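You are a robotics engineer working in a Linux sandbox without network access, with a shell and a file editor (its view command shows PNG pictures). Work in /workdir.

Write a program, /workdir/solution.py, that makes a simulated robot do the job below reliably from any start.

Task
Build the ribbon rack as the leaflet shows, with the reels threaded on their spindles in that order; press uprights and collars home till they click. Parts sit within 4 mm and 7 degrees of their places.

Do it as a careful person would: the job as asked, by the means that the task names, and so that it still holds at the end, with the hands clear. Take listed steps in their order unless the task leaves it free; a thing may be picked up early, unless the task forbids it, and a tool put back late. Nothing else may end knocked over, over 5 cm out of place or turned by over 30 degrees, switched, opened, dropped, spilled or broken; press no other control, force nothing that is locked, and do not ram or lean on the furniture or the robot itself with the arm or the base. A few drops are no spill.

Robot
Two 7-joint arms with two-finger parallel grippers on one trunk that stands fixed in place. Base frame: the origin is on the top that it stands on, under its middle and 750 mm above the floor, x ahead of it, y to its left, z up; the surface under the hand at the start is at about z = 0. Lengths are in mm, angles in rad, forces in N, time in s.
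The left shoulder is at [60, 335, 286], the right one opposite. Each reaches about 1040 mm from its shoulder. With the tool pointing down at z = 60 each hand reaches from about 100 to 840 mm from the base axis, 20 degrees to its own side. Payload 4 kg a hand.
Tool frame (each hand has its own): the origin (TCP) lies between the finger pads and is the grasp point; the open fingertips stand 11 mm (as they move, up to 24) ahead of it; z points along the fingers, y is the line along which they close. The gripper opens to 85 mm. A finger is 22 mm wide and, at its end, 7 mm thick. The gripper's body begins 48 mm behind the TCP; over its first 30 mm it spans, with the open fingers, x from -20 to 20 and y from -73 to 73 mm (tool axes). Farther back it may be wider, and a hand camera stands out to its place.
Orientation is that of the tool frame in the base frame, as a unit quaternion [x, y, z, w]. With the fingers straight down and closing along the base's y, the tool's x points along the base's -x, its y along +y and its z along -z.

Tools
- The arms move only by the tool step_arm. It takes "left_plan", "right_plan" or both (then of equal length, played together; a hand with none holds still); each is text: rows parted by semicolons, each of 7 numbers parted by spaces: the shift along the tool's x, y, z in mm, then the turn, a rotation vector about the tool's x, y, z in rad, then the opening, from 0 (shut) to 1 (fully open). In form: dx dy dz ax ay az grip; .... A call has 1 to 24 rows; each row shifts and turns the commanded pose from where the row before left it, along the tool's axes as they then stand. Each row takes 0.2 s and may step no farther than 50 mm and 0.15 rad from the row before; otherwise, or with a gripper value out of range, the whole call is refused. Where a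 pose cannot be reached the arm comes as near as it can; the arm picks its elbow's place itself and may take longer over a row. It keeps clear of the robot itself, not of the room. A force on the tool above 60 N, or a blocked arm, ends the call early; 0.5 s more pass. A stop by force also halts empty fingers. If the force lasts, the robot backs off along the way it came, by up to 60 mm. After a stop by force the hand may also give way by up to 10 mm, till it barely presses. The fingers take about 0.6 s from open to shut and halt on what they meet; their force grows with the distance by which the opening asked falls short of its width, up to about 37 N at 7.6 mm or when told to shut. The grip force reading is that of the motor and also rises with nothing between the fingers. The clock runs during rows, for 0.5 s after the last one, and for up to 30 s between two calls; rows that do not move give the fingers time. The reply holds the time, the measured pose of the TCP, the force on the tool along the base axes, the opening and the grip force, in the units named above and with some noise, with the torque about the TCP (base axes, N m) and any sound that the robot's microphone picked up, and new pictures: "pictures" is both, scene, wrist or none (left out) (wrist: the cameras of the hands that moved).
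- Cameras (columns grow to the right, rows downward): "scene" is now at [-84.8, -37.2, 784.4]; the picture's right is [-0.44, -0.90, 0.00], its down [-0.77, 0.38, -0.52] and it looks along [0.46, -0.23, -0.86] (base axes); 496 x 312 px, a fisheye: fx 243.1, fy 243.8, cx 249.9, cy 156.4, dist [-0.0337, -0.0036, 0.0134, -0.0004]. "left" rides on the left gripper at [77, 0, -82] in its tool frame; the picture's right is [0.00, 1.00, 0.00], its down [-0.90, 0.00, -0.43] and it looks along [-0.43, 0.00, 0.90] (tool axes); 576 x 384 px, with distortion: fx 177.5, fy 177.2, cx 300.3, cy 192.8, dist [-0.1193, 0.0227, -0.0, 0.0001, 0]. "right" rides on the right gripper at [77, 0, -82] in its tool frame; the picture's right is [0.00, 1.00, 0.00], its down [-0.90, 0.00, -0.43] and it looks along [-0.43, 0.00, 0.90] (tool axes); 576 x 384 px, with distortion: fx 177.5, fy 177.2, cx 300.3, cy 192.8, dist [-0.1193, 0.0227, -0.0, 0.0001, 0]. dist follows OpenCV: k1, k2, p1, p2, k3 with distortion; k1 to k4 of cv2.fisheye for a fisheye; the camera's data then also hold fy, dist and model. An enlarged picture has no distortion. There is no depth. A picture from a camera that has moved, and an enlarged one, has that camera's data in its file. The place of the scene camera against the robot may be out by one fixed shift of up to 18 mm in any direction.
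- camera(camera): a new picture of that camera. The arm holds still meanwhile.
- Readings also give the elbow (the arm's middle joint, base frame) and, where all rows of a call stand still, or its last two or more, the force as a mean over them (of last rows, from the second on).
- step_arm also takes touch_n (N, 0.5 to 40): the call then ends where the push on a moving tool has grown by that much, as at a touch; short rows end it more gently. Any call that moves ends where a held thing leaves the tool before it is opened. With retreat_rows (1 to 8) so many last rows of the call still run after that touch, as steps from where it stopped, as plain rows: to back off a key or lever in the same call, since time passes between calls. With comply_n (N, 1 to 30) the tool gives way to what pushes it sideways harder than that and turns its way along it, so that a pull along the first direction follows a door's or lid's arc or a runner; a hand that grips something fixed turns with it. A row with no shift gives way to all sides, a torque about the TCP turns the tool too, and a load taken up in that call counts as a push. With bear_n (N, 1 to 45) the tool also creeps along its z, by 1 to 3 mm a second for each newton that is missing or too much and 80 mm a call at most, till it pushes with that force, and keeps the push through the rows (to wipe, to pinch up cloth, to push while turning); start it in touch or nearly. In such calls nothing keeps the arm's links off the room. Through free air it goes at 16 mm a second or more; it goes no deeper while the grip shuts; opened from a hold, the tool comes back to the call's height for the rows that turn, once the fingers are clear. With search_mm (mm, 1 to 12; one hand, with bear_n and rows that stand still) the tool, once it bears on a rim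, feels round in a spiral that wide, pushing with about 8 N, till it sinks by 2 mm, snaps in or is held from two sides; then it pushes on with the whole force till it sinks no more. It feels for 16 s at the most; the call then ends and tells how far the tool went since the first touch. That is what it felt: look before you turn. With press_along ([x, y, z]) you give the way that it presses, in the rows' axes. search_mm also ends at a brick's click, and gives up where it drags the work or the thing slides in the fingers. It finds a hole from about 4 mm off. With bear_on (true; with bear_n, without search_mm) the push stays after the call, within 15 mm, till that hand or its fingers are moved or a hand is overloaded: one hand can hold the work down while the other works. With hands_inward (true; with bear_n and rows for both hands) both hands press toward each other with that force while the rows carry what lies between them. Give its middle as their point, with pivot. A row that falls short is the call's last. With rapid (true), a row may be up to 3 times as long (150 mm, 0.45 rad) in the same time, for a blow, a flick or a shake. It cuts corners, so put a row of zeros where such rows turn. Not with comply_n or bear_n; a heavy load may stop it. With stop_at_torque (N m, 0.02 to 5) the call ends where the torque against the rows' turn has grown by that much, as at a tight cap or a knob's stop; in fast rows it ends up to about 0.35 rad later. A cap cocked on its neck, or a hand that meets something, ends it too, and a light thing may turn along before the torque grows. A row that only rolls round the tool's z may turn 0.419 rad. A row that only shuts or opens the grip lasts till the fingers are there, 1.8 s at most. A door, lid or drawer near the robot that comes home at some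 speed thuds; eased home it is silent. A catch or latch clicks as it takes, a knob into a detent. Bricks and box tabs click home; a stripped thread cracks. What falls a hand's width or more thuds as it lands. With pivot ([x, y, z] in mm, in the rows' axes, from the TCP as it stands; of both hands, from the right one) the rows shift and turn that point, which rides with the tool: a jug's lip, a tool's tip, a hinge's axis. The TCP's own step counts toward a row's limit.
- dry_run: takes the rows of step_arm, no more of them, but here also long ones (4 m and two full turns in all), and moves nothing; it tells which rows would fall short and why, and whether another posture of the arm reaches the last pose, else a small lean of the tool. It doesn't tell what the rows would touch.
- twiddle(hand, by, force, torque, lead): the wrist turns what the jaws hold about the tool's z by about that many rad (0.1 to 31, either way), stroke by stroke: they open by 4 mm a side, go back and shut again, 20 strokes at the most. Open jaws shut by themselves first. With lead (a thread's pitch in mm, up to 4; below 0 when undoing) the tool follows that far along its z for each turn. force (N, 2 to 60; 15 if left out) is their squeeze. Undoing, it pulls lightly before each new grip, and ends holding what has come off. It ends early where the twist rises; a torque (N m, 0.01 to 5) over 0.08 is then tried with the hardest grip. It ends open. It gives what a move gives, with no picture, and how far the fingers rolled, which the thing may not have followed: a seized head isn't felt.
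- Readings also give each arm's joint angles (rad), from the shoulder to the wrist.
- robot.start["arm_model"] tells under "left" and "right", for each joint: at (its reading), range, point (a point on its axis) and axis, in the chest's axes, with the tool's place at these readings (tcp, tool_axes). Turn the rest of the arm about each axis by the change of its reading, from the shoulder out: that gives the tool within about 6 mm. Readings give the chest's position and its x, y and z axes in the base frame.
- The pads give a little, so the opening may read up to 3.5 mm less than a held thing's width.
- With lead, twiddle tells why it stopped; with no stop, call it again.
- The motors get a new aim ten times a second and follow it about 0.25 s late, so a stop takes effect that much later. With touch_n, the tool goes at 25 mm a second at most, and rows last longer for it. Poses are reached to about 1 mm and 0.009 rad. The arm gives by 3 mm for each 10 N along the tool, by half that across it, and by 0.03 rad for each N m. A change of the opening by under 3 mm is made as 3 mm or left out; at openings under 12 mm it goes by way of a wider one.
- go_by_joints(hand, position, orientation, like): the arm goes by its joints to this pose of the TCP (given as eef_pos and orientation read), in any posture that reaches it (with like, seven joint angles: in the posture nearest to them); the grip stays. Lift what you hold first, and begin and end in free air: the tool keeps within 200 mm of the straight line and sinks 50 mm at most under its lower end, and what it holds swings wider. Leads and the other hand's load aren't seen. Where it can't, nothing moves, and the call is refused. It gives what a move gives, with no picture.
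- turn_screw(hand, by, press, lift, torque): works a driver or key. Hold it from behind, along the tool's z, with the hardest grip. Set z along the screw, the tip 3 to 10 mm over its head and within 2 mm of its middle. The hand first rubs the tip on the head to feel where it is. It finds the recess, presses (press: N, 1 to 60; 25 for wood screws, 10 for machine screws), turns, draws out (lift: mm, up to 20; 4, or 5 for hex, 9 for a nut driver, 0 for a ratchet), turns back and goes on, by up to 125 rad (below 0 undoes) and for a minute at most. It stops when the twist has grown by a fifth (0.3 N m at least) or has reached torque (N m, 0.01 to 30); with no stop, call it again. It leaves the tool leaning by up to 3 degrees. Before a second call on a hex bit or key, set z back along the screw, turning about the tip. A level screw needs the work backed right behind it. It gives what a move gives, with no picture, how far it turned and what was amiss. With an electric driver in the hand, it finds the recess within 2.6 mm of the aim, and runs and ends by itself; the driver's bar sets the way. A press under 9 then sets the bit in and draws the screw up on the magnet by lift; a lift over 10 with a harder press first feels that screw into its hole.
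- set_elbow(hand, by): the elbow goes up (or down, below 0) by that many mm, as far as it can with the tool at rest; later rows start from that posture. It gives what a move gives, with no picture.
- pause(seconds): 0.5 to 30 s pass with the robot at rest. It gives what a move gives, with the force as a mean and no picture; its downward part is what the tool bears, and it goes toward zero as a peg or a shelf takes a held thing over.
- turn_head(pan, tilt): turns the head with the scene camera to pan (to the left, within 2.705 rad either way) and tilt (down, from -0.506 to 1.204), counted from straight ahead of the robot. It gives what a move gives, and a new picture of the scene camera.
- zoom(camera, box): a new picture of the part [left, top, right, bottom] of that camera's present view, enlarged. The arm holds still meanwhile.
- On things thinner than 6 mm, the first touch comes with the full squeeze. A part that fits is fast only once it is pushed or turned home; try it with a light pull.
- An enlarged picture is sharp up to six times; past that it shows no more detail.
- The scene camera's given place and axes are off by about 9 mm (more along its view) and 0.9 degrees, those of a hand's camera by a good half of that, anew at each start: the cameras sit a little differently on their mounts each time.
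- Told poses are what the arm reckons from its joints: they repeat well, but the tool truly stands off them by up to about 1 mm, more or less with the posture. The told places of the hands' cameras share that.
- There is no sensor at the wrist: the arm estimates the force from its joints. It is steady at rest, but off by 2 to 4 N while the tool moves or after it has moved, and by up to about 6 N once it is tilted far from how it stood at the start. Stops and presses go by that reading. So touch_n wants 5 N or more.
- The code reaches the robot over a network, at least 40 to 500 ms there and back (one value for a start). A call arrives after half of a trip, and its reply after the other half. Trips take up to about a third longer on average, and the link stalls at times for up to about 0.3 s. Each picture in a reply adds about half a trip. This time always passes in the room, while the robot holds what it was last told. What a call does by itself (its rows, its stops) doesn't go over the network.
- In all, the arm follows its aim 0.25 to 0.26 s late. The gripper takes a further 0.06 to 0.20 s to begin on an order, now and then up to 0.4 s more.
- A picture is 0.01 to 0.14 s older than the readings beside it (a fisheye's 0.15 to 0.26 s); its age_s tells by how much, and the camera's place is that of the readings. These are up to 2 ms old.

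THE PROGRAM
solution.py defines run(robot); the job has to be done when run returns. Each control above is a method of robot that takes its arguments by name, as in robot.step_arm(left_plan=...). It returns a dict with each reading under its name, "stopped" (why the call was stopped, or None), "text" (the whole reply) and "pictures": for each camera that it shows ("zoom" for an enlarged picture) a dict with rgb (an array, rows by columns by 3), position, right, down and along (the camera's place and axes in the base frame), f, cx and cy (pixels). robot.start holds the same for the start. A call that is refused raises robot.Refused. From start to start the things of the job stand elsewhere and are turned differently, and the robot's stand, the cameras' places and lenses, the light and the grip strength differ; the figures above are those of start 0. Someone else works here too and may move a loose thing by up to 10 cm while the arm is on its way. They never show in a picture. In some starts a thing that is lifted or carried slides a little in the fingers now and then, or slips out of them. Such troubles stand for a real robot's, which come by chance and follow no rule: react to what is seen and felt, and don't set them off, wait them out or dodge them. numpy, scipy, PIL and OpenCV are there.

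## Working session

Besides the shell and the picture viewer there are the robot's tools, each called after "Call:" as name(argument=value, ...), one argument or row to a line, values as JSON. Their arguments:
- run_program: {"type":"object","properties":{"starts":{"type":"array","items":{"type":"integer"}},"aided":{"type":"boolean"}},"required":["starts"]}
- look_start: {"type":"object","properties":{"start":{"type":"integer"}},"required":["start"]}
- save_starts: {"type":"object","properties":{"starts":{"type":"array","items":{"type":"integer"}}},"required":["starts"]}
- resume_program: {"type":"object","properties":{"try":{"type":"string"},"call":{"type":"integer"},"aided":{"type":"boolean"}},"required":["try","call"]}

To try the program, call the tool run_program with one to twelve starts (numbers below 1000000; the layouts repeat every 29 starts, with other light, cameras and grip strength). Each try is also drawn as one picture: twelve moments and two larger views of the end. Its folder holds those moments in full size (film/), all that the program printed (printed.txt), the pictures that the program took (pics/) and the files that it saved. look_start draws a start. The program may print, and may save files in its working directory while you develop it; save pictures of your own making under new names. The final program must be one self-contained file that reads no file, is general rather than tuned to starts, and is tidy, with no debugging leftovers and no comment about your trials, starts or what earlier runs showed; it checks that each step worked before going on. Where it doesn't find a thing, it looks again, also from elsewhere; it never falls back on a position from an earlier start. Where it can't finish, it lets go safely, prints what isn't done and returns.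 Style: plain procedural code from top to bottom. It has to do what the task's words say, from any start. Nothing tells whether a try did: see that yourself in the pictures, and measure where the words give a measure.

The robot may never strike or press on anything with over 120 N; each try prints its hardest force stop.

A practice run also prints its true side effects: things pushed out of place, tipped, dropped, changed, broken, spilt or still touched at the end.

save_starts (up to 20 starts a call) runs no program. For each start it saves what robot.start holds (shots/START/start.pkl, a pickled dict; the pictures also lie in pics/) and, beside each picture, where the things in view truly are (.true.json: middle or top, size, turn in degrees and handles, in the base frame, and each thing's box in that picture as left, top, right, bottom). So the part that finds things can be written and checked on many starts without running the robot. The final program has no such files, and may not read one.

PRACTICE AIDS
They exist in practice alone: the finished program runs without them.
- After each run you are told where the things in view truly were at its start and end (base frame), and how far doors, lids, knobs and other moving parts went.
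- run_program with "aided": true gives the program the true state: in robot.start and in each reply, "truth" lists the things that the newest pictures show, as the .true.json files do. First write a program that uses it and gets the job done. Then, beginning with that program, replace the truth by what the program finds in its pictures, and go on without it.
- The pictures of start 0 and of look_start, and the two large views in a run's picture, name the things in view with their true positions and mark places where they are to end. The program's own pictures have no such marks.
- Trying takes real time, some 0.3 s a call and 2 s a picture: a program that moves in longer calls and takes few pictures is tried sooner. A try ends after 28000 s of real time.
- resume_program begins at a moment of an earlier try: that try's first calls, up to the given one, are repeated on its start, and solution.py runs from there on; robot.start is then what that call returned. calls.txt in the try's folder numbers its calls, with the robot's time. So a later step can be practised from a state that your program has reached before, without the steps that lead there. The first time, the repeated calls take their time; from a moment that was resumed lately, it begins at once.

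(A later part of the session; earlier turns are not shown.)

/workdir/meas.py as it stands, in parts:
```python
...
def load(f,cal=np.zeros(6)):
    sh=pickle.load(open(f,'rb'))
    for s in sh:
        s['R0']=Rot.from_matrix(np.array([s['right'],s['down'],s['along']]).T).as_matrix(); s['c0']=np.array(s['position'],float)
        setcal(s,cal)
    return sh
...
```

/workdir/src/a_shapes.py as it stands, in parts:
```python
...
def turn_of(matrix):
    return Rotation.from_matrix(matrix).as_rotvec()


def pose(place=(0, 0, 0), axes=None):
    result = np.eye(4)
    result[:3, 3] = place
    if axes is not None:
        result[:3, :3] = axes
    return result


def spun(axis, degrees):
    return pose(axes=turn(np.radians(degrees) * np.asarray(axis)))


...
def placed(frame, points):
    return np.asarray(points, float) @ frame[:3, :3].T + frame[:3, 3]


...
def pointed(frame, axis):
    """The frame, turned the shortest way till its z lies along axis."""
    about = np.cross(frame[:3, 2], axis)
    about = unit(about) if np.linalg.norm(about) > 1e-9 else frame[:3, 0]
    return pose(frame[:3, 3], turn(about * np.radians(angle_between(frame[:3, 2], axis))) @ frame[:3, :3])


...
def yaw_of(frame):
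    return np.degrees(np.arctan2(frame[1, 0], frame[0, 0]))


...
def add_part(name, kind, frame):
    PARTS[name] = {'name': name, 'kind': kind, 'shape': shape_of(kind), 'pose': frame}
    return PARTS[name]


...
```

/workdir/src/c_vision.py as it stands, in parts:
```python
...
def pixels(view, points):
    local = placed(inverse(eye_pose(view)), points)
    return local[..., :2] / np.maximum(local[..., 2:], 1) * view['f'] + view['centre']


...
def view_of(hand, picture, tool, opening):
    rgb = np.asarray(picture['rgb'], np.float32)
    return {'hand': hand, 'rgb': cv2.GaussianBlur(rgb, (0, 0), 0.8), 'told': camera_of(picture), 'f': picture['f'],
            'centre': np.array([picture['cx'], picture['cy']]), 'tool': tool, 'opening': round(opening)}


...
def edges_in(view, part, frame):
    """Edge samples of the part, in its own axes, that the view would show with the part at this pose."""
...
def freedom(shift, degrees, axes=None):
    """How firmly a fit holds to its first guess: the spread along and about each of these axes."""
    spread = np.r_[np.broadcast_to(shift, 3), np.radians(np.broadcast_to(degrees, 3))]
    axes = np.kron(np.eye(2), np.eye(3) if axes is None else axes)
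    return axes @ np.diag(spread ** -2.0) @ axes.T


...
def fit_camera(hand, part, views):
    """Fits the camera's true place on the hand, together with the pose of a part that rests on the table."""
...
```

```bash
cd /workdir && cat lib0.py ex.py kin.py tab.py showshots.py mont.py; python3 tab.py 0 3
```

```text
import numpy as np, pickle
from scipy.spatial.transform import Rotation as Rot
S={}
def init(robot):
    S['robot']=robot; S['r']=robot.start; S['grip']={'left':1.0,'right':1.0}
def pose(h):
    r=S['r']; return np.array(r[h+'_eef_pos'],float), Rot.from_quat(r[h+'_orientation']).as_matrix()
def down(yaw=0,pitch=0,roll=0):
    R0=np.diag([-1.,1,-1])
    return Rot.from_euler('z',yaw,degrees=True).as_matrix()@R0@Rot.from_euler('yx',[pitch,roll],degrees=True).as_matrix()
def rows(p0,R0,p1,R1,g,step=40,ang=0.14):
    rv=Rot.from_matrix(R0.T@R1).as_rotvec()
    n=max(1,int(np.ceil(max(np.linalg.norm(p1-p0)/step,np.linalg.norm(rv)/ang))))
    out=[];R=R0
    for i in range(n):
        d=R.T@(p1-p0)/n
        out.append(' '.join('%.4f'%v for v in [*d,*(rv/n),g]))
        R=R@Rot.from_rotvec(rv/n).as_matrix()
    return out
def move(h,p,R=None,g=None,step=40,**kw):
    p0,R0=pose(h)
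    if R is None: R=R0
    if g is not None: S['grip'][h]=g
    rs=rows(p0,R0,np.array(p,float),R,S['grip'][h],step)
    for i in range(0,len(rs),24):
        S['r']=S['robot'].step_arm(**{h+'_plan':';'.join(rs[i:i+24])},**kw)
        if S['r']['stopped']: print('stopped',S['r']['stopped']);break
    q,Q=pose(h)
    print(h,'at',q,'err',np.round(q-p,1),np.round(Rot.from_matrix(Q@R.T).as_rotvec(),3),'F',S['r'][h+'_wrist_force'],'j',S['r'][h+'_joint angles'],'t',S['r']['t'])
    return S['r']
import cv2
CAM={}
SHOTS=[]
def camproj(h,P):
    c=S['robot'].start['pictures'][h]
    p0=np.array(S['robot'].start[h+'_eef_pos']);R0=Rot.from_quat(S['robot'].start[h+'_orientation']).as_matrix()
    t=R0.T@(c['position']-p0); C=R0.T@np.array([c['right'],c['down'],c['along']]).T
    p,R=pose(h)
    X=(np.atleast_2d(P)-(p+R@t))@(R@C)
    x=X[:,:2]/X[:,2:]; r2=(x**2).sum(1,keepdims=True); k=c['dist']
    x=x*(1+k[0]*r2+k[1]*r2**2)
    return x*[c['f'],c['fy']]+[c['cx'],c['cy']], X[:,2]
def shot(h,P,rad,tag=''):
    uv,d=camproj(h,P); u,v=uv[0]; w=max(48,177*rad/d[0]*1.5)
    r=S['robot'].zoom(camera=h,box=[int(max(0,u-w)),int(max(0,v-w/1.5)),int(min(576,u+w)),int(min(384,v+w/1.5))])
    pic=dict(r['pictures']['zoom']); pic['tool']=pose(h); pic['tag']=tag; pic['hand']=h; pic['width']=S['r'][h+'_gripper_width']; pic['q']=S['r'][h+'_joint angles']
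    SHOTS.append(pic); return r
def aim(h,P,dist,yaw,pitch,off=0):
    R=down(yaw,pitch); a=np.radians(25.5-off)
    cam=np.array(P)-dist*(R@np.array([-np.sin(a),0,np.cos(a)]))
    return move(h,cam-R@np.array([77,0,-82.]),R)
def run(robot):
    init(robot)
    move('left',[400,450,330],down(30))
    move('right',[620,-110,330],down(0))
    move('right',[620,-110,40],down(0),0.2)
    def st(plan,**k):
        r=robot.step_arm(right_plan=plan,**k); S['r']=r
        print(plan[:40],k,r['t'],r['right_eef_pos'],r['right_orientation'],r['right_wrist_force'],r['right_gripper_width'],r['stopped']); return r
    z='0 0 0 0 0 0 0.2'
    st(z);st(z);st(z)
    for i in range(3): st('0.3 0 0 0 0 0 0.2')
    for i in range(3): st('-0.3 0.3 0 0 0 0 0.2')
    st('0 0 0 0.004 0 0 0.2');st('0 0 0 -0.004 0 0 0.2')
    r=st(';'.join(['0 0 2 0 0 0 0.2']*15),touch_n=6); print(r['text']); print(list(r))
    st(z);st(z+';'+z+';'+z)
    st('0 0 2 0 0 0 0.2');st('0 0 2 0 0 0 0.2');st('0 0 -4 0 0 0 0.2');st('0 0 -10 0 0 0 0.2')
    r=st(';'.join(['0 0 10 0 0 0 0.2']*3),touch_n=6)
    st(z)
    r=st(';'.join([z]*10),bear_n=30); print(r['text'])
    st(z)
    st('0 0 -20 0 0 0 0.2')
    r=robot.dry_run(right_plan='0 0 -200 0 0 0 1;-400 0 0 0 0 0 1'); print(r)
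import pickle,numpy as np,cv2
from scipy.spatial.transform import Rotation as Rot
st=pickle.load(open('shots/0/start.pkl','rb'))
def rv(v): return cv2.Rodrigues(np.array(v,float))[0]
def fk(h,q):
    m=st['arm_model'][h]; R=np.eye(3); t=np.array(st['chest position'],float); pts=[];ax=[]
    for a,p,d in zip(np.array(m['axis']),np.array(m['point']),np.array(q)-m['at']):
        pts.append(R@p+t); ax.append(R@a); E=rv(a*d); t=t+R@(p-E@p); R=R@E
    p=R@m['tcp']+t; pts=np.array(pts);ax=np.array(ax)
    return p,R@np.array(m['tool_axes']).T,np.vstack([np.cross(ax,p-pts).T,ax.T*300]),pts
def track(h,q,p1,R1,W=np.ones(7),k=0,qref=None):
    q=np.array(q,float);p0,R0,_,_=fk(h,q); w=Rot.from_matrix(R1@R0.T).as_rotvec(); n=int(max(np.linalg.norm(p1-p0)/10,np.linalg.norm(w)/.04))+1
    for i in list(range(1,n+1))+[n]*2:
        p,R,J,_=fk(h,q); e=np.r_[p0+(p1-p0)*i/n-p,300*Rot.from_matrix(rv(w*i/n)@R0@R.T).as_rotvec()]
        Jp=(J*W).T@np.linalg.inv((J*W)@J.T+np.eye(6)); q+=Jp@e
        if k: q+=(np.eye(7)-Jp@J)@(qref-q)*k
    return q
if __name__=='__main__':
    sh=pickle.load(open('runs/007_start0/shots.pkl','rb')); q=st['right_joint angles'];last=None
    np.set_printoptions(precision=2,suppress=True)
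    for s in sh:
        if last is not None and np.allclose(last,s['q'],atol=.02): continue
        p,R=s['tool']; print(np.array(s['q']),track('right',q,p,R)-s['q'],fk('right',s['q'])[0]-p); q=last=s['q']
import json,glob,sys
for s in range(int(sys.argv[1]),int(sys.argv[2])):
    th={}
    for c in ('scene','left','right'):
        try: d=json.load(open(f'shots/{s}/pics/000_{c}.true.json'))
        except: continue
        for t in d['things']:
            th[(t['name'],tuple(t['centre']))]=t
    print('--- start',s)
    for k in sorted(th):
        t=th[k]
        print('  ',t['name'],t['centre'],t['size'],t['yaw'],t['tilt'],t['foot_top_z'],{a:b for a,b in t.items() if a not in('name','centre','size','yaw','tilt','foot_top_z','box')} or '')
import pickle,sys,numpy as np,cv2
sh=pickle.load(open(sys.argv[1],'rb')); cols=int(sys.argv[2]); sc=float(sys.argv[3])
idx=eval(sys.argv[4]) if len(sys.argv)>4 else range(len(sh))
ims=[]
for i in idx:
    im=np.ascontiguousarray(sh[i]['rgb']); im=cv2.resize(im,(int(576*sc),int(384*sc)),interpolation=cv2.INTER_AREA if sc<1 else cv2.INTER_CUBIC)
    cv2.putText(im,f"{i} {sh[i].get('tag','')} f{sh[i]['f']:.0f}",(3,15),0,0.5,(0,255,255),1); ims.append(im)
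while len(ims)%cols: ims.append(ims[0]*0)
M=np.vstack([np.hstack(ims[i:i+cols]) for i in range(0,len(ims),cols)])
cv2.imwrite('/tmp/m.png',M[...,::-1])
import sys
from PIL import Image
# mont.py out cols scale files...
out=sys.argv[1]; cols=int(sys.argv[2]); sc=float(sys.argv[3]); fs=sys.argv[4:]
ims=[Image.open(f).convert('RGB') for f in fs]
w=int(max(i.width for i in ims)*sc); h=int(max(i.height for i in ims)*sc)
rows=(len(ims)+cols-1)//cols
M=Image.new('RGB',(w*cols,h*rows))
for k,i in enumerate(ims):
    M.paste(i.resize((int(i.width*sc),int(i.height*sc)),Image.LANCZOS),((k%cols)*w,(k//cols)*h))
M.save(out)
--- start 0
   guide bar [650.0, -310.0, 24.0] [168.0, 15.0, 15.0] 90.0 0 [16.0, 32.0] 
   narrow ribbon reel [454.0, 210.0, 18.0] [54.0, 54.0, 20.0] 90.0 0 [8.0, 28.0] 
   narrow ribbon reel [454.0, 296.0, 18.0] [54.0, 54.0, 20.0] 90.0 0 [8.0, 28.0] 
   narrow ribbon reel [540.0, 124.0, 18.0] [54.0, 54.0, 20.0] 90.0 0 [8.0, 28.0] 
   narrow ribbon reel [626.0, 296.0, 18.0] [54.0, 54.0, 20.0] 90.0 0 [8.0, 28.0] 
   narrow ribbon reel [658.0, 217.0, 18.0] [54.0, 54.0, 20.0] 83.0 0 [8.0, 28.0] 
   rack upright [483.0, -405.0, 69.0] [12.0, 150.0, 120.0] 90.0 0 [9.0, 129.0] 
   rack upright [483.0, -345.0, 69.0] [12.0, 150.0, 120.0] 90.0 0 [9.0, 129.0] 
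   reel spindle [480.0, -215.0, 84.0] [32.0, 32.0, 149.0] 90.0 0 [9.0, 158.0] 
   reel spindle [561.0, -292.0, 19.0] [32.0, 32.0, 149.0] 32.0 95 [-4.0, 42.0] 
   ribbon rack base [455.0, -42.0, 12.0] [184.0, 177.0, 24.0] 103.0 0 [0.0, 24.0] 
   spindle collar [608.0, -401.0, 13.0] [32.0, 30.0, 10.0] -90.0 0 [8.0, 18.0] 
   wide ribbon reel [422.0, 124.0, 21.0] [54.0, 54.0, 25.0] 167.0 0 [8.0, 33.0] 
   wide ribbon reel [540.0, 210.0, 21.0] [54.0, 54.0, 25.0] 90.0 0 [8.0, 33.0] 
   wide ribbon reel [540.0, 296.0, 21.0] [54.0, 54.0, 25.0] 90.0 0 [8.0, 33.0] 
   wide ribbon reel [664.0, 16.0, 13.0] [54.0, 54.0, 25.0] 145.0 0 [0.0, 25.0] 
--- start 1
   guide bar [596.0, -323.0, 16.0] [168.0, 15.0, 15.0] -79.0 0 [8.0, 23.0] 
   narrow ribbon reel [449.0, 305.0, 18.0] [54.0, 54.0, 20.0] -20.0 0 [8.0, 28.0] 
   narrow ribbon reel [465.0, 199.0, 18.0] [54.0, 54.0, 20.0] 106.0 0 [8.0, 28.0] 
   narrow ribbon reel [540.0, 124.0, 18.0] [54.0, 54.0, 20.0] 90.0 0 [8.0, 28.0] 
   narrow ribbon reel [642.0, 308.0, 18.0] [54.0, 54.0, 20.0] -160.0 0 [8.0, 28.0] 
   narrow ribbon reel [681.0, 207.0, 15.0] [54.0, 54.0, 20.0] 7.0 11 [-1.0, 31.0] 
   rack upright [483.0, -405.0, 69.0] [12.0, 150.0, 120.0] 90.0 0 [9.0, 129.0] 
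   rack upright [483.0, -345.0, 69.0] [12.0, 150.0, 120.0] 90.0 0 [9.0, 129.0] 
   reel spindle [480.0, -215.0, 84.0] [32.0, 32.0, 149.0] 90.0 0 [9.0, 158.0] 
   reel spindle [601.0, -211.0, 18.0] [32.0, 32.0, 149.0] -49.0 97 [-7.0, 42.0] 
   ribbon rack base [478.0, -55.0, 12.0] [184.0, 177.0, 24.0] 81.0 0 [0.0, 24.0] 
   spindle collar [714.0, -328.0, 5.0] [32.0, 30.0, 10.0] 168.0 0 [0.0, 10.0] 
   wide ribbon reel [402.0, 110.0, 18.0] [54.0, 54.0, 25.0] -49.0 13 [-3.0, 39.0] 
   wide ribbon reel [540.0, 210.0, 21.0] [54.0, 54.0, 25.0] 90.0 0 [8.0, 33.0] 
   wide ribbon reel [540.0, 296.0, 21.0] [54.0, 54.0, 25.0] 90.0 0 [8.0, 33.0] 
   wide ribbon reel [678.0, 27.0, 13.0] [54.0, 54.0, 25.0] 55.0 0 [0.0, 25.0] 
--- start 2
   guide bar [638.0, -388.0, 14.0] [168.0, 15.0, 15.0] 117.0 120 [0.0, 27.0] 
   narrow ribbon reel [404.0, 307.0, 16.0] [54.0, 54.0, 20.0] 39.0 13 [-2.0, 34.0] 
   narrow ribbon reel [418.0, 223.0, 18.0] [54.0, 54.0, 20.0] 0.0 0 [8.0, 28.0] 
   narrow ribbon reel [566.0, 130.0, 18.0] [54.0, 54.0, 20.0] -71.0 0 [8.0, 28.0] 
   narrow ribbon reel [626.0, 296.0, 18.0] [54.0, 54.0, 20.0] 90.0 0 [8.0, 28.0] 
   narrow ribbon reel [631.0, 228.0, 18.0] [54.0, 54.0, 20.0] 1.0 0 [8.0, 28.0] 
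   rack upright [487.0, -408.0, 69.0] [12.0, 150.0, 120.0] 90.0 0 [9.0, 129.0] 
   rack upright [487.0, -348.0, 69.0] [12.0, 150.0, 120.0] 90.0 0 [9.0, 129.0] 
   reel spindle [483.0, -278.0, 84.0] [32.0, 32.0, 149.0] 90.0 0 [9.0, 158.0] 
   reel spindle [483.0, -218.0, 84.0] [32.0, 32.0, 149.0] 90.0 0 [9.0, 158.0] 
   ribbon rack base [480.0, -55.0, 12.0] [184.0, 177.0, 24.0] 87.0 0 [0.0, 24.0] 
   spindle collar [573.0, -282.0, 13.0] [32.0, 30.0, 10.0] 90.0 0 [8.0, 18.0] 
   wide ribbon reel [373.0, 128.0, 13.0] [54.0, 54.0, 25.0] 95.0 0 [0.0, 25.0] 
   wide ribbon reel [540.0, 210.0, 21.0] [54.0, 54.0, 25.0] 90.0 0 [8.0, 33.0] 
   wide ribbon reel [540.0, 296.0, 21.0] [54.0, 54.0, 25.0] 90.0 0 [8.0, 33.0] 
   wide ribbon reel [668.0, 69.0, 17.0] [54.0, 54.0, 25.0] -163.0 11 [-1.0, 36.0] 
```

View /workdir/start0/pics/000_scene.png

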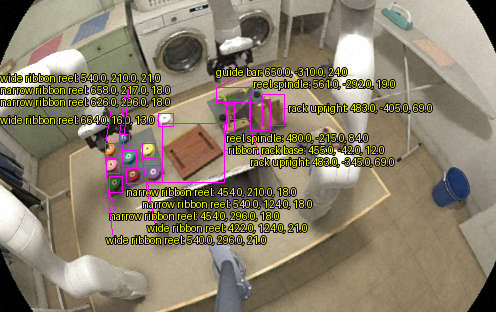

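```bash
cd /workdir && python3 - <<'E'
import pickle
s=pickle.load(open('shots/0/start.pkl','rb'))
for k,v in s.items():
    if k=='pictures':
        for c,p in v.items(): print(c,{kk:(vv if kk!='rgb' else vv.shape) for kk,vv in p.items()})
    else: print(k, str(v)[:1500])
E
cat shots/0/pics/*scene.true.json | head -c 3000; ls shots/0/pics runs/009_start0
```

```text
stopped None
text t: 0.0
left_eef_pos: [425.9, 172.9, 250.6]
left_orientation: [0.0, 1.0, 0.001, 0.0]
left_wrist_force: [0.0, 0.0, 0.0]
left_ft_torque: [0.0, 0.0, 0.0]
left_gripper_width: 85.3
left_grasp_force: 0.1
left_joint angles: [-0.082, 0.342, -0.649, 1.712, 0.223, 1.164, 2.512]
left_elbow: [195.9, 347.8, 684.1]
right_eef_pos: [485.8, -244.0, 278.0]
right_orientation: [0.0, 1.0, 0.0, 0.0]
right_wrist_force: [0.0, 0.0, 0.0]
right_ft_torque: [0.0, 0.0, 0.0]
right_gripper_width: 85.3
right_grasp_force: 0.1
right_joint angles: [-0.511, 0.585, -1.178, 1.531, 0.545, 1.393, 2.436]
right_elbow: [254.1, -449.0, 640.1]
chest position: [0.1, 0.1, 285.7]
chest axes: [[1.0, 0.0004, 0.0], [-0.0004, 1.0, 0.0], [0.0, 0.0, 1.0]]
head pan, tilt: [-0.459, 1.026]
t 0.0
left_eef_pos [425.9, 172.9, 250.6]
left_orientation [0.0, 1.0, 0.001, 0.0]
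left_wrist_force [0.0, 0.0, 0.0]
left_ft_torque [0.0, 0.0, 0.0]
left_gripper_width 85.3
left_grasp_force 0.1
left_joint angles [-0.082, 0.342, -0.649, 1.712, 0.223, 1.164, 2.512]
left_elbow [195.9, 347.8, 684.1]
right_eef_pos [485.8, -244.0, 278.0]
right_orientation [0.0, 1.0, 0.0, 0.0]
right_wrist_force [0.0, 0.0, 0.0]
right_ft_torque [0.0, 0.0, 0.0]
right_gripper_width 85.3
right_grasp_force 0.1
right_joint angles [-0.511, 0.585, -1.178, 1.531, 0.545, 1.393, 2.436]
right_elbow [254.1, -449.0, 640.1]
chest position [0.1, 0.1, 285.7]
chest axes [[1.0, 0.0004, 0.0], [-0.0004, 1.0, 0.0], [0.0, 0.0, 1.0]]
head pan, tilt [-0.459, 1.026]
scene {'position': array([-84.8, -37.2, 784.4]), 'right': array([-0.4423, -0.8969,  0.    ]), 'down': array([-0.7674,  0.3785, -0.5176]), 'along': array([ 0.4642, -0.2289, -0.8556]), 'f': 243.1, 'cx': 249.9, 'cy': 156.4, 'fy': 243.8, 'dist': array([-0.0337, -0.0036,  0.0134, -0.0004]), 'model': 'fisheye', 'age_s': 0.254, 'rgb': (312, 496, 3)}
right {'position': array([ 409.2, -243.7,  359.8]), 'right': array([ 1.e-04,  1.e+00, -6.e-04]), 'down': array([9.027e-01, 2.000e-04, 4.304e-01]), 'along': array([ 4.304e-01, -5.000e-04, -9.027e-01]), 'f': 177.5, 'cx': 300.3, 'cy': 192.8, 'fy': 177.2, 'dist': array([-1.193e-01,  2.270e-02, -0.000e+00,  1.000e-04,  0.000e+00]), 'model': 'radial', 'age_s': 0.02, 'rgb': (384, 576, 3)}
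left {'position': array([350.1, 173.6, 333. ]), 'right': array([-5.e-04,  1.e+00,  5.e-04]), 'down': array([9.029e-01, 2.000e-04, 4.300e-01]), 'along': array([ 4.300e-01,  6.000e-04, -9.029e-01]), 'f': 177.5, 'cx': 300.3, 'cy': 192.8, 'fy': 177.2, 'dist': array([-1.193e-01,  2.270e-02, -0.000e+00,  1.000e-04,  0.000e+00]), 'model': 'radial', 'age_s': 0.044, 'rgb': (384, 576, 3)}
arm_model {'left': {'at': [-0.08133, 0.34174, -0.64961, 1.71164, 0.2234, 1.16448, 2.51188], 'range': [[-3.05433, 3.05433], [-2.19911, 2.19911], [-3.05433, 3.05433], [0.03491, 2.53073], [-3.05433, 3.05433], [-2.04204, 2.04204], [-3.05433, 3.05433]], 'point': [[60.0, 330.0, -128.3], [59.6, 335.4, 0.0], [129.3, 347.4, 198.3], [196.4, 347.8, 397.8], [347.9, 229.8, 316.4], [426.4, 172.4, 274.4], [426.2, 172.5, 107.0]], 'axis': [[0.0, 0.0, -1.0], [-0.0812, 0.9967, 0.0], [0.334, 0.0272, 0.9422], [0.5033, 0.84, -0.2027], [0.7422, -0.5404, -0.3964], [0.5889, 0.8082, 0.0006], [-0.0007, 0.0013, -1.0]], 'slides': [False, False, False, False, False, False, False], 'tcp': [426.1, 172.7, -35.1], 'tool_axes': [[-1.0, -0.0001, 0.0007], [-0.0001, 1.0, 0.0013], [-0.0007, 0.0013, -1.0]]}, 'right': {'at': [-0.51156, 0.58416, -1.17827, 1.53048, 0.54437, 1.39242, 2.43596], 'range': [[-3.05433, 3.05433], [-2.19911, 2.19911], [-3.05433, 3.05433], [0.03491, 2.53073], [-3.05433, 3.05433], [-2.04204, 2.04204], [-3.05433, 3.05433]], 'point': [[60.0, -330.0, -128.3], [57.4, -334.7, 0.0], [155.4, -397.1, 175.5], [253.5, -449.3, 354.3], [406.6, -311.8, 320.6], [485.9, -244.1, 301.8], [485.8, -244.0, 134.4]], 'axis': [[0.0, 0.0, 1.0], [0.4896, 0.8719, 0.0], [-0.4809, 0.27, -0.8342], [-0.4847, 0.7109, 0.5095], [-0.7494, -0.638, 0.1772], [-0.6482, 0.7614, -0.0001], [-0.0003, -0.0001, 1.0]], 'slides': [False, False, False, False, False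, False, False], 'tcp': [485.8, -243.9, -7.7], 'tool_axes': [[-1.0, 0.0004, -0.0003], [
{"time_s": 0.0, "things": [{"name": "ribbon rack base", "centre": [455.0, -42.0, 12.0], "size": [184.0, 177.0, 24.0], "yaw": 103.0, "tilt": 0, "foot_top_z": [0.0, 24.0], "box": [162, 123, 224, 182]}, {"name": "reel spindle", "centre": [561.0, -292.0, 19.0], "size": [32.0, 32.0, 149.0], "yaw": 32.0, "tilt": 95, "foot_top_z": [-4.0, 42.0], "box": [229, 99, 249, 119]}, {"name": "narrow ribbon reel", "centre": [454.0, 210.0, 18.0], "size": [54.0, 54.0, 20.0], "yaw": 90.0, "tilt": 0, "foot_top_z": [8.0, 28.0], "box": [126, 168, 141, 183]}, {"name": "narrow ribbon reel", "centre": [626.0, 296.0, 18.0], "size": [54.0, 54.0, 20.0], "yaw": 90.0, "tilt": 0, "foot_top_z": [8.0, 28.0], "box": [105, 143, 117, 158]}, {"name": "narrow ribbon reel", "centre": [540.0, 124.0, 18.0], "size": [54.0, 54.0, 20.0], "yaw": 90.0, "tilt": 0, "foot_top_z": [8.0, 28.0], "box": [142, 143, 155, 158]}, {"name": "narrow ribbon reel", "centre": [454.0, 296.0, 18.0], "size": [54.0, 54.0, 20.0], "yaw": 90.0, "tilt": 0, "foot_top_z": [8.0, 28.0], "box": [109, 176, 122, 192]}, {"name": "narrow ribbon reel", "centre": [658.0, 217.0, 18.0], "size": [54.0, 54.0, 20.0], "yaw": 83.0, "tilt": 0, "foot_top_z": [8.0, 28.0], "box": [119, 134, 129, 145]}, {"name": "reel spindle", "centre": [480.0, -215.0, 84.0], "size": [32.0, 32.0, 149.0], "yaw": 90.0, "tilt": 0, "foot_top_z": [9.0, 158.0], "box": [226, 104, 234, 131]}, {"name": "wide ribbon reel", "centre": [422.0, 124.0, 21.0], "size": [54.0, 54.0, 25.0], "yaw": 167.0, "tilt": 0, "foot_top_z": [8.0, 33.0], "box": [147, 165, 162, 182]}, {"name": "wide ribbon reel", "centre": [540.0, 296.0, 21.0], "size": [54.0, 54.0, 25.0], "yaw": 90.0, "tilt": 0, "foot_top_z": [8.0, 33.0], "box":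 [106, 159, 119, 173]}, {"name": "wide ribbon reel", "centre": [664.0, 16.0, 13.0], "size": [54.0, 54.0, 25.0], "yaw": 145.0, "tilt": 0, "foot_top_z": [0.0, 25.0], "box": [158, 113, 173, 126]}, {"name": "wide ribbon reel", "centre": [540.0, 210.0, 21.0], "size": [54.0, 54.0, 25.0], "yaw": 90.0, "tilt": 0, "foot_top_z": [8.0, 33.0], "box": [122, 150, 136, 165]}, {"name": "guide bar", "centre": [650.0, -310.0, 24.0], "size": [168.0, 15.0, 15.0], "yaw": 90.0, "tilt": 0, "foot_top_z": [16.0, 32.0], "box": [216, 87, 253, 102]}, {"name": "rack upright", "centre": [483.0, -405.0, 69.0], "size": [12.0, 150.0, 120.0], "yaw": 90.0, "tilt": 0, "foot_top_z": [9.0, 129.0], "box": [262, 94, 284, 125]}, {"name": "rack upright", "centre": [483.0, -345.0, 69.0], "size": [12.0, 150.0, 120.0], "yaw": 90.0, "tilt": 0, "foot_top_z": [9.0, 129.0], "box": [250, 99, 270, 130]}, {"name": "spindle collar", "centre": [608.0, -401.0, 13.0], "size": [32.0, 30.0, 10.0], "yaw": -90.0, "tilt": 0, "foot_top_z": [8.0, 18.0]}]}runs/009_start0:
calls.txt
film
film.png
pics
printed.txt
solution.py

shots/0/pics:
000_left.json
000_left.png
000_left.true.json
000_right.json
000_right.png
000_right.true.json
000_scene.json
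000_scene.png
000_scene.true.json
```

```bash
cd /workdir && python3 showshots.py runs/007_start0/shots.pkl 4 0.7 "[0,2,4,6,8,10,12,14,16,18,20,22,24,26,28,30]" && python3 mont.py /tmp/h.png 3 1 shots/0/pics/000_left.png shots/0/pics/000_right.png shots/0/pics/000_scene.png shots/13/pics/000_left.png shots/13/pics/000_right.png shots/13/pics/000_scene.png shots/6/pics/000_left.png shots/6/pics/000_right.png shots/6/pics/000_scene.png
```

```text
(no output)
```

View /tmp/m.png

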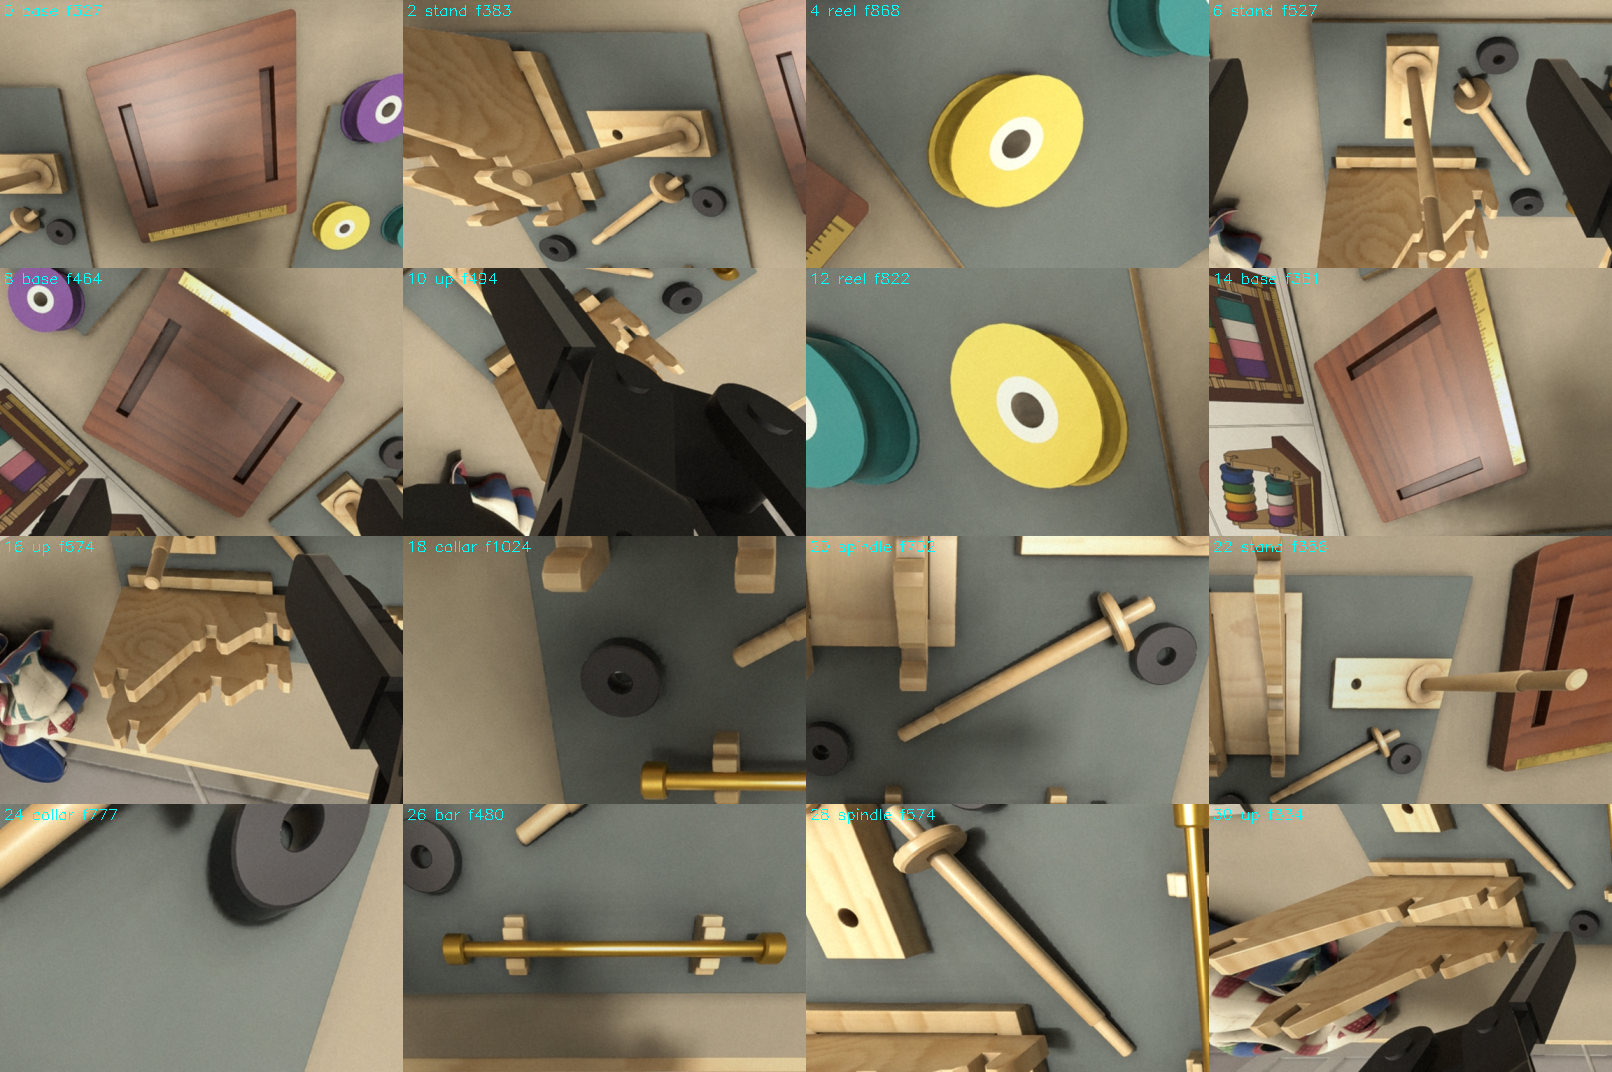

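View /tmp/h.png

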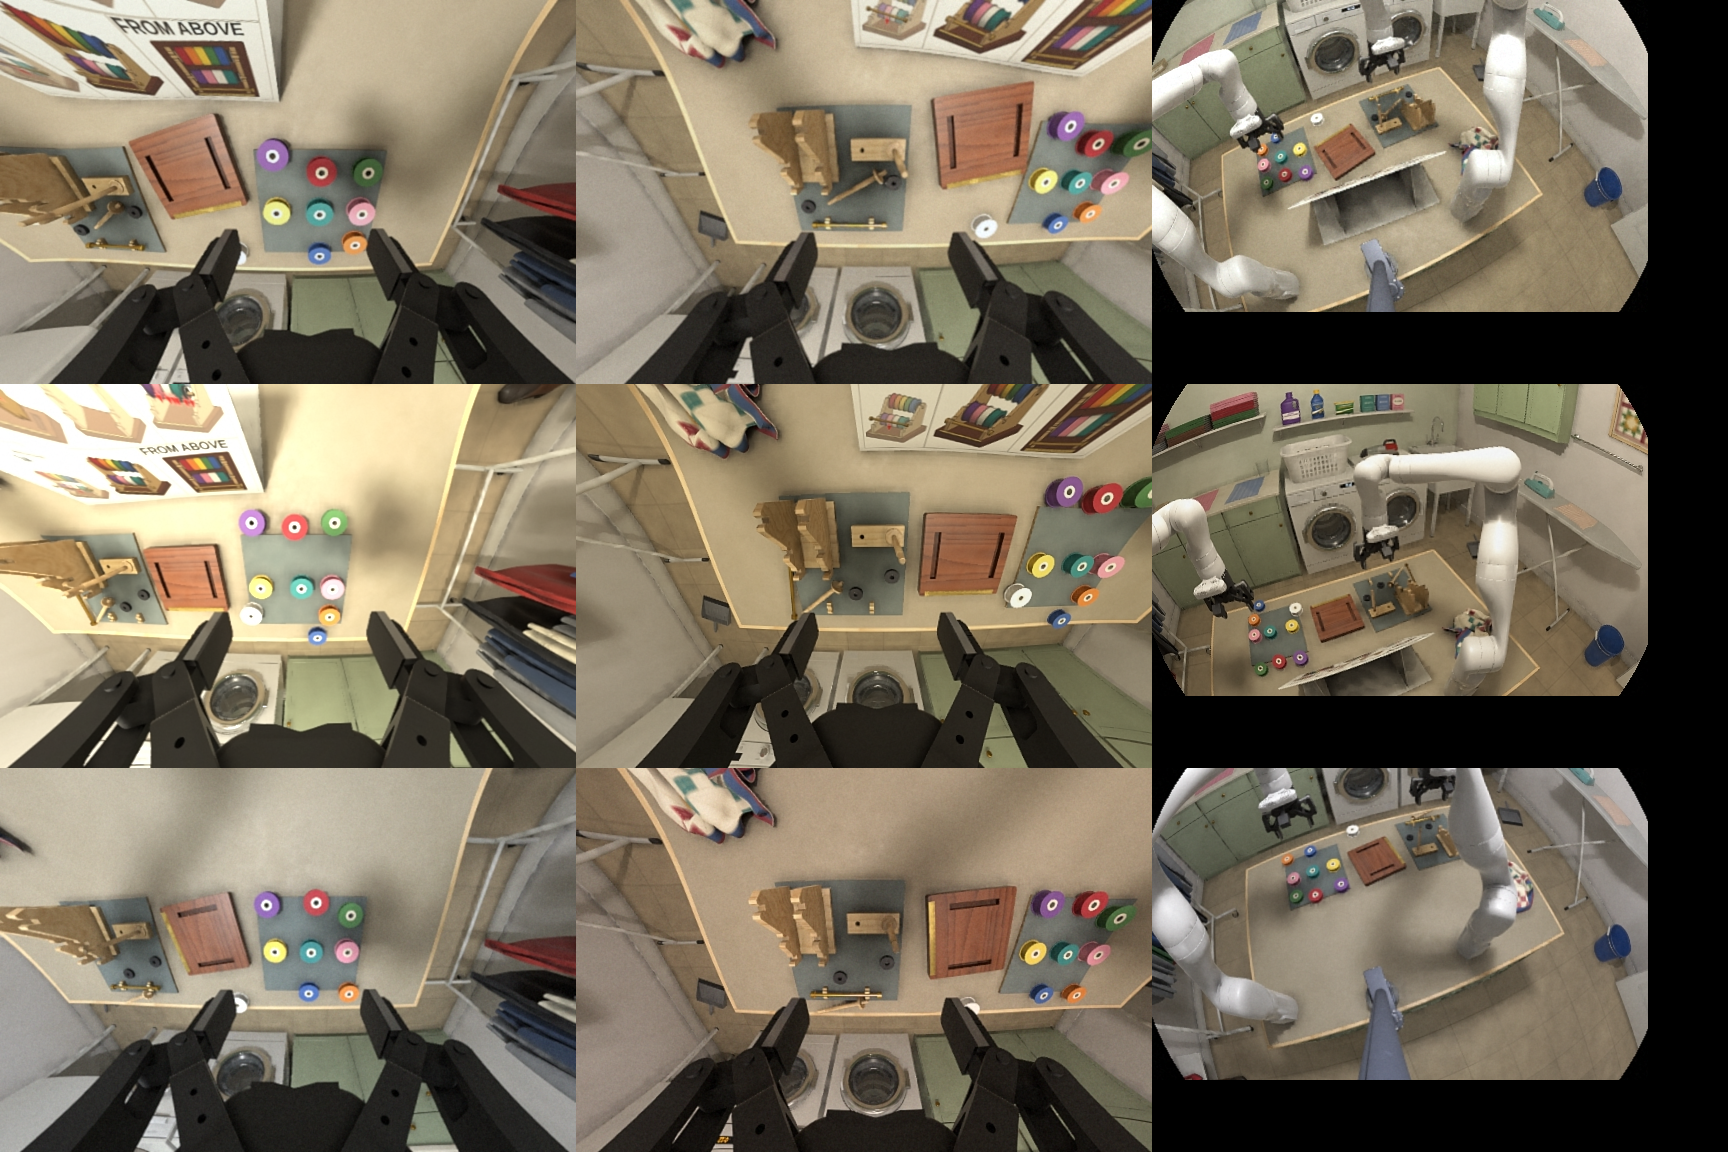

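```bash
cd /workdir && python3 mont.py /tmp/h.png 3 1 start0/pics/000_left.png start0/pics/000_right.png start0/pics/000_scene.png shots/11/pics/000_left.png shots/11/pics/000_right.png shots/11/pics/000_scene.png shots/3/pics/000_left.png shots/3/pics/000_right.png shots/3/pics/000_scene.png; python3 - <<'E'
import pickle
sh=pickle.load(open('runs/007_start0/shots.pkl','rb'))
for i,s in enumerate(sh): print(i,s['tag'],s['hand'],round(s['f']),s['tool'][0],s['width'])
print({k:(v if k!='rgb' else v.shape) for k,v in sh[0].items()})
E
```

```text
0 base right 327 [520.4 -61.2 201. ] 85.3
1 reel right 895 [520.4 -61.2 201. ] 85.3
2 stand right 383 [520.4 -61.2 201. ] 85.3
3 base right 437 [440.4 -38.7 228.3] 85.3
4 reel right 868 [440.4 -38.7 228.3] 85.3
5 base right 304 [ 454.9 -100.3  180. ] 85.3
6 stand right 527 [ 454.9 -100.3  180. ] 85.3
7 up right 497 [ 454.9 -100.3  180. ] 85.3
8 base right 464 [479.3 -39.6 230.8] 85.3
9 stand right 557 [479.3 -39.6 230.8] 85.3
10 up right 494 [479.3 -39.6 230.8] 85.3
11 base right 377 [449.6 -40.6 198.7] 85.3
12 reel right 822 [449.6 -40.6 198.7] 85.3
13 stand right 388 [449.6 -40.6 198.7] 85.3
14 base right 361 [ 500.8 -150.2  241.1] 85.3
15 stand right 615 [ 500.8 -150.2  241.1] 85.3
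16 up right 574 [ 500.8 -150.2  241.1] 85.3
17 up right 309 [ 560.3 -329.3  200.4] 85.3
18 collar right 1024 [ 560.3 -329.3  200.4] 85.3
19 collar right 987 [ 560.3 -329.3  200.4] 85.3
20 spindle right 702 [ 560.3 -329.3  200.4] 85.3
21 bar right 813 [ 560.3 -329.3  200.4] 85.3
22 stand right 356 [ 560.3 -329.3  200.4] 85.3
23 collar right 872 [ 689.4 -321.1  120.9] 85.3
24 collar right 777 [ 689.4 -321.1  120.9] 85.3
25 spindle right 389 [ 689.4 -321.1  120.9] 85.3
26 bar right 480 [ 689.4 -321.1  120.9] 85.3
27 collar right 1000 [ 690.7 -319.2  148.5] 85.3
28 spindle right 574 [ 690.7 -319.2  148.5] 85.3
29 bar right 548 [ 690.7 -319.2  148.5] 85.3
30 up right 334 [ 690.7 -319.2  148.5] 85.3
31 up right 236 [ 478.7 -559.3  199.9] 85.3
32 up right 295 [ 480.6 -600.1  149.7] 85.3
33 up right 408 [ 479.4 -561.1  149. ] 85.3
{'position': array([443.8, -61.3, 282.4]), 'right': array([ 3.e-04,  1.e+00, -9.e-04]), 'down': array([9.024e-01, 1.000e-04, 4.307e-01]), 'along': array([ 4.307e-01, -9.000e-04, -9.024e-01]), 'f': 326.7, 'cx': 257.7, 'cy': 353.3, 'age_s': 0.049, 'rgb': (384, 576, 3), 'tool': (array([520.4, -61.2, 201. ]), array([[-1.,  0.,  0.],
       [ 0.,  1.,  0.],
       [ 0.,  0., -1.]])), 'tag': 'base', 'hand': 'right', 'width': 85.3, 'q': [0.044, 0.817, -0.979, 1.323, 0.67, 1.342, 2.126]}
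```

View /tmp/h.png

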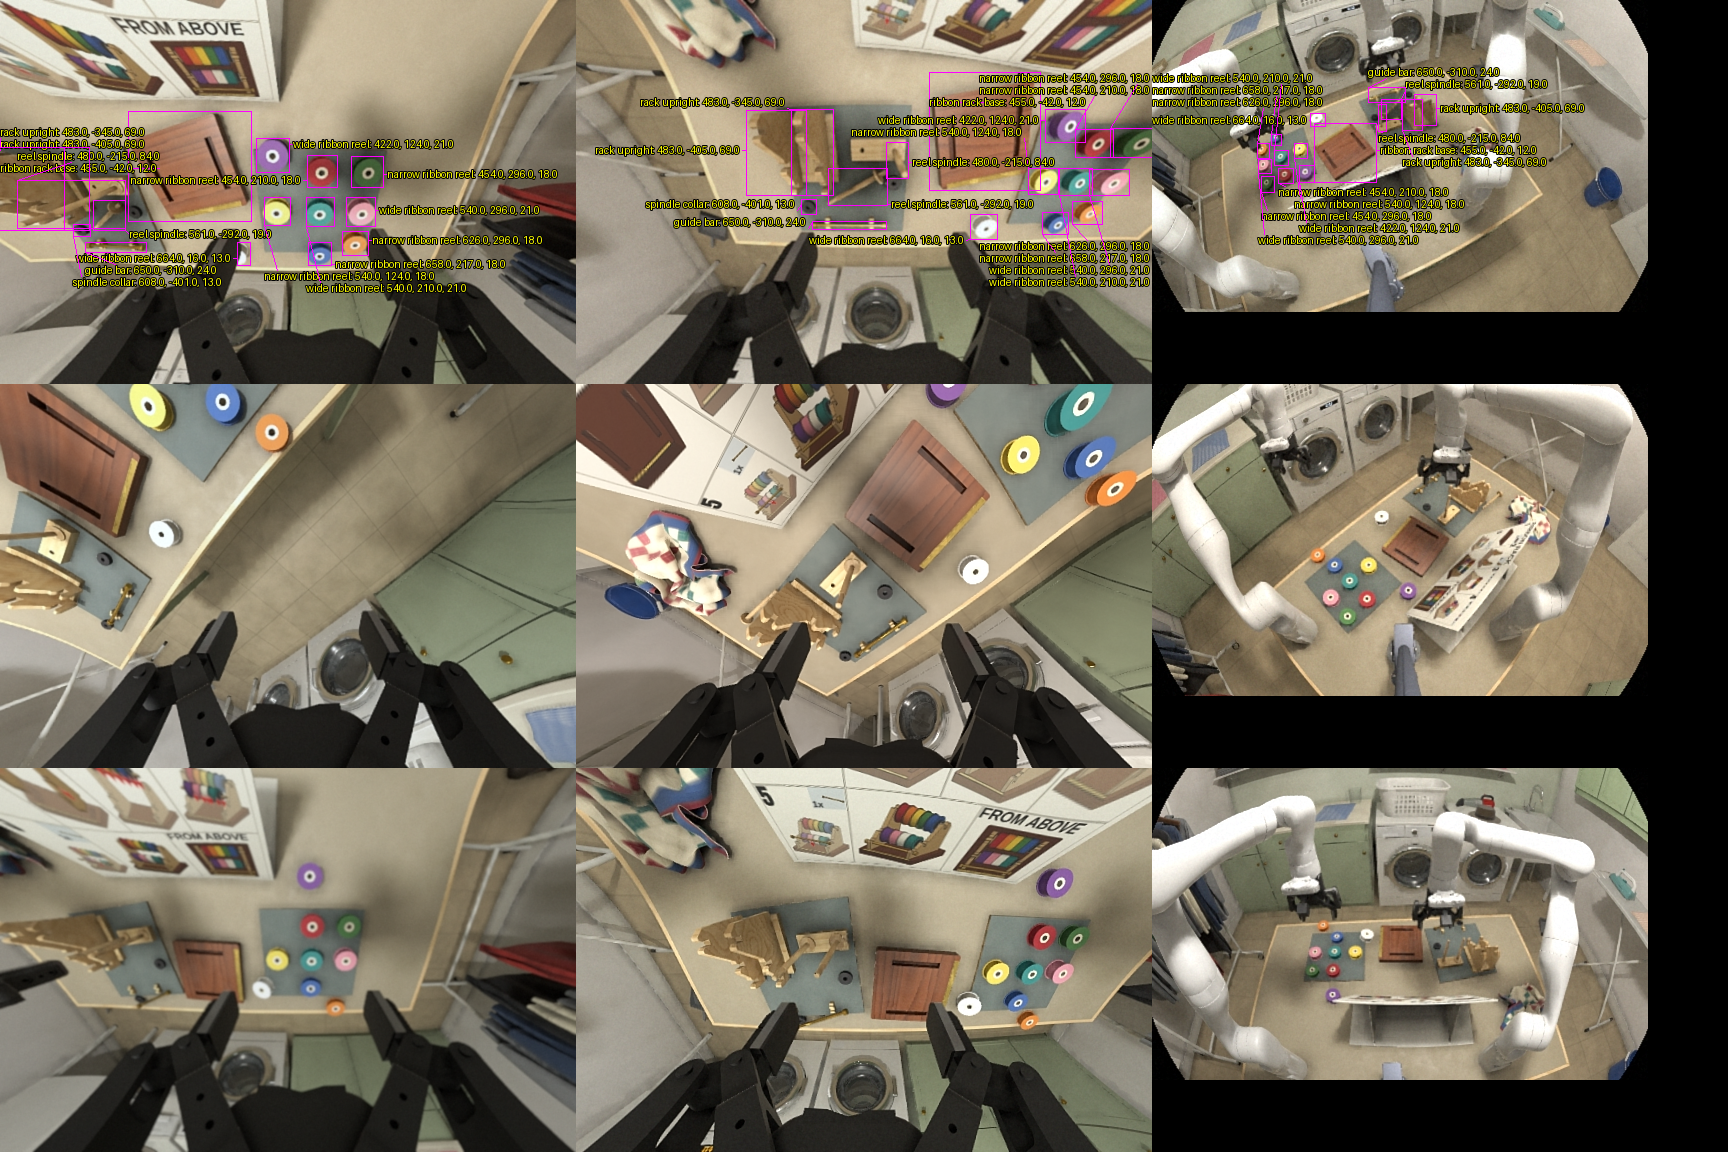

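```bash
cd /workdir && cat > off.py <<'E'
"""offline helpers: loads the src pieces"""
import glob,pickle,json,time,sys
for f in sorted(glob.glob('/workdir/src/[a-y]_*.py')): exec(compile(open(f).read(),f,'exec'))
np.set_printoptions(precision=2,suppress=True,linewidth=160)
def draw(view,parts,sc=1):
    im=np.ascontiguousarray(np.clip(view['rgb'],0,255).astype(np.uint8))
    im=cv2.resize(im,None,fx=sc,fy=sc,interpolation=cv2.INTER_CUBIC)
    for p in parts:
        e=edges_in(view,p,p['pose'])
        for u,v in pixels(view,placed(p['pose'],e[:,:3])):
            cv2.circle(im,(int(((u+.5)*sc-.5)*16),int(((v+.5)*sc-.5)*16)),16,(0,255,0),-1,cv2.LINE_AA,4)
    return im
def sheet(ims,cols,out='/tmp/m.png',sc=1):
    h=max(i.shape[0] for i in ims);w=max(i.shape[1] for i in ims)
    ims=[np.pad(i,((0,h-i.shape[0]),(0,w-i.shape[1]),(0,0))) for i in ims]
    while len(ims)%cols: ims.append(ims[0]*0)
    M=np.vstack([np.hstack(ims[i:i+cols]) for i in range(0,len(ims),cols)])
    if sc!=1: M=cv2.resize(M,None,fx=sc,fy=sc,interpolation=cv2.INTER_AREA if sc<1 else cv2.INTER_CUBIC)
    cv2.imwrite(out,M[...,::-1])
E
cat > t1.py <<'E'
exec(open('off.py').read())
sh=pickle.load(open('runs/007_start0/shots.pkl','rb'))
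HANDS['right']={'correction':np.eye(4),'held':None}
V=[view_of('right',s,pose(*s['tool']),s['width']) for s in sh]
base=add_part('base','base',pose((455,-42,0))@spun(Z,103))
tray=add_part('tray','tray',pose((540,-310,0))@spun(Z,90))
t=time.time()
bv=[V[i] for i in (0,3,5,8,11,14)]
print(fit(base,bv[:1],ON_TABLE,6))
print(fit_camera('right',base,bv),time.time()-t)
c=HANDS['right']['correction'];print(c[:3,3],turn_of(c[:3,:3])*1000,base['pose'][:3,3],yaw_of(base['pose']))
for i,(x,y) in enumerate(HOLDER_SLOTS): add_part(f'up{i}','upright',tray['pose']@pose((x,y,21)))
add_part('s0','spindle',tray['pose']@pose((95,60,9)))
add_part('bar','bar',tray['pose']@pose((0,-110,24))@spun(Y,90))
add_part('yellow','yellow',pose((540,124,18)))
add_part('c0','collar',pose((608,-401,13)))
a=np.array([np.sin(np.radians(32)),-np.cos(np.radians(32)),-0.09])
add_part('s1','spindle',pointed(pose((561,-292,19)),a)@pose((0,0,-74.5)))
for n,idx,firm in (('tray',(2,6,9,22),ON_TABLE),('up0',(7,17,30),freedom(5,3)),('up0',(30,),freedom(5,3)),('up1',(17,31,32,33),freedom(5,3)),('s0',(2,6,22),freedom(5,3)),('bar',(21,26,29),freedom(5,3)),('yellow',(1,4,12),freedom(5,5)),('yellow',(1,),freedom(5,5)),('c0',(18,27),freedom(5,5)),('s1',(20,25,28),freedom(5,5))):
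    t=time.time();p=PARTS[n];f,q=fit(p,[V[i] for i in idx],firm); p['pose']=f
    print(n,f[:3,3],round(yaw_of(f),2),f[:3,2]*57.3,round(q,2),round(time.time()-t,2))
sheet([draw(V[i],PARTS.values()) for i in (0,2,4,17,20,26,30,31,18)],3)
E
python3 t1.py
```

```text
(array([[ -0.22,  -0.98,  -0.  , 456.54],
       [  0.98,  -0.22,   0.  , -39.15],
       [ -0.  ,  -0.  ,   1.  ,  -0.14],
       [  0.  ,   0.  ,   0.  ,   1.  ]]), 0.6376128792762756)
0.29508196721311475 0.3252828121185303
[-0.91 -0.52  3.14] [ 0.17 -1.34 -1.64] [454.96 -42.46  -0.04] 102.65731253534948
tray [ 539.54 -310.73    0.14] 89.89 [ 0.03 -0.04 57.3 ] 0.44 0.04
up0 [ 483.33 -346.51   21.6 ] 89.26 [ 0.25  1.33 57.28] 0.42 0.04
up0 [ 483.4  -347.12   21.66] 89.85 [ 0.56  0.09 57.3 ] 0.76 0.02
up1 [ 482.93 -402.9    20.12] 89.93 [-0.36 -1.08 57.29] 0.45 0.06
s0 [ 480.12 -212.96   10.66] 90.0 [ 0.01 -0.19 57.3 ] 0.61 0.04
bar [ 651.13 -309.19   21.3 ] -89.68 [-0.17 57.3  -0.1 ] 0.47 0.05
yellow [540.25 122.45  18.77] 0.01 [ 0.46 -1.54 57.28] 0.45 0.05
yellow [540.12 123.26  19.46] 0.05 [ 1.32 -4.93 57.07] 0.19 0.01
c0 [ 608.04 -399.11   14.79] 0.0 [-1.05  1.56 57.27] 0.42 0.02
s1 [ 523.21 -229.84   28.37] 35.48 [ 30.27 -48.34  -5.48] 0.81 0.05
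```

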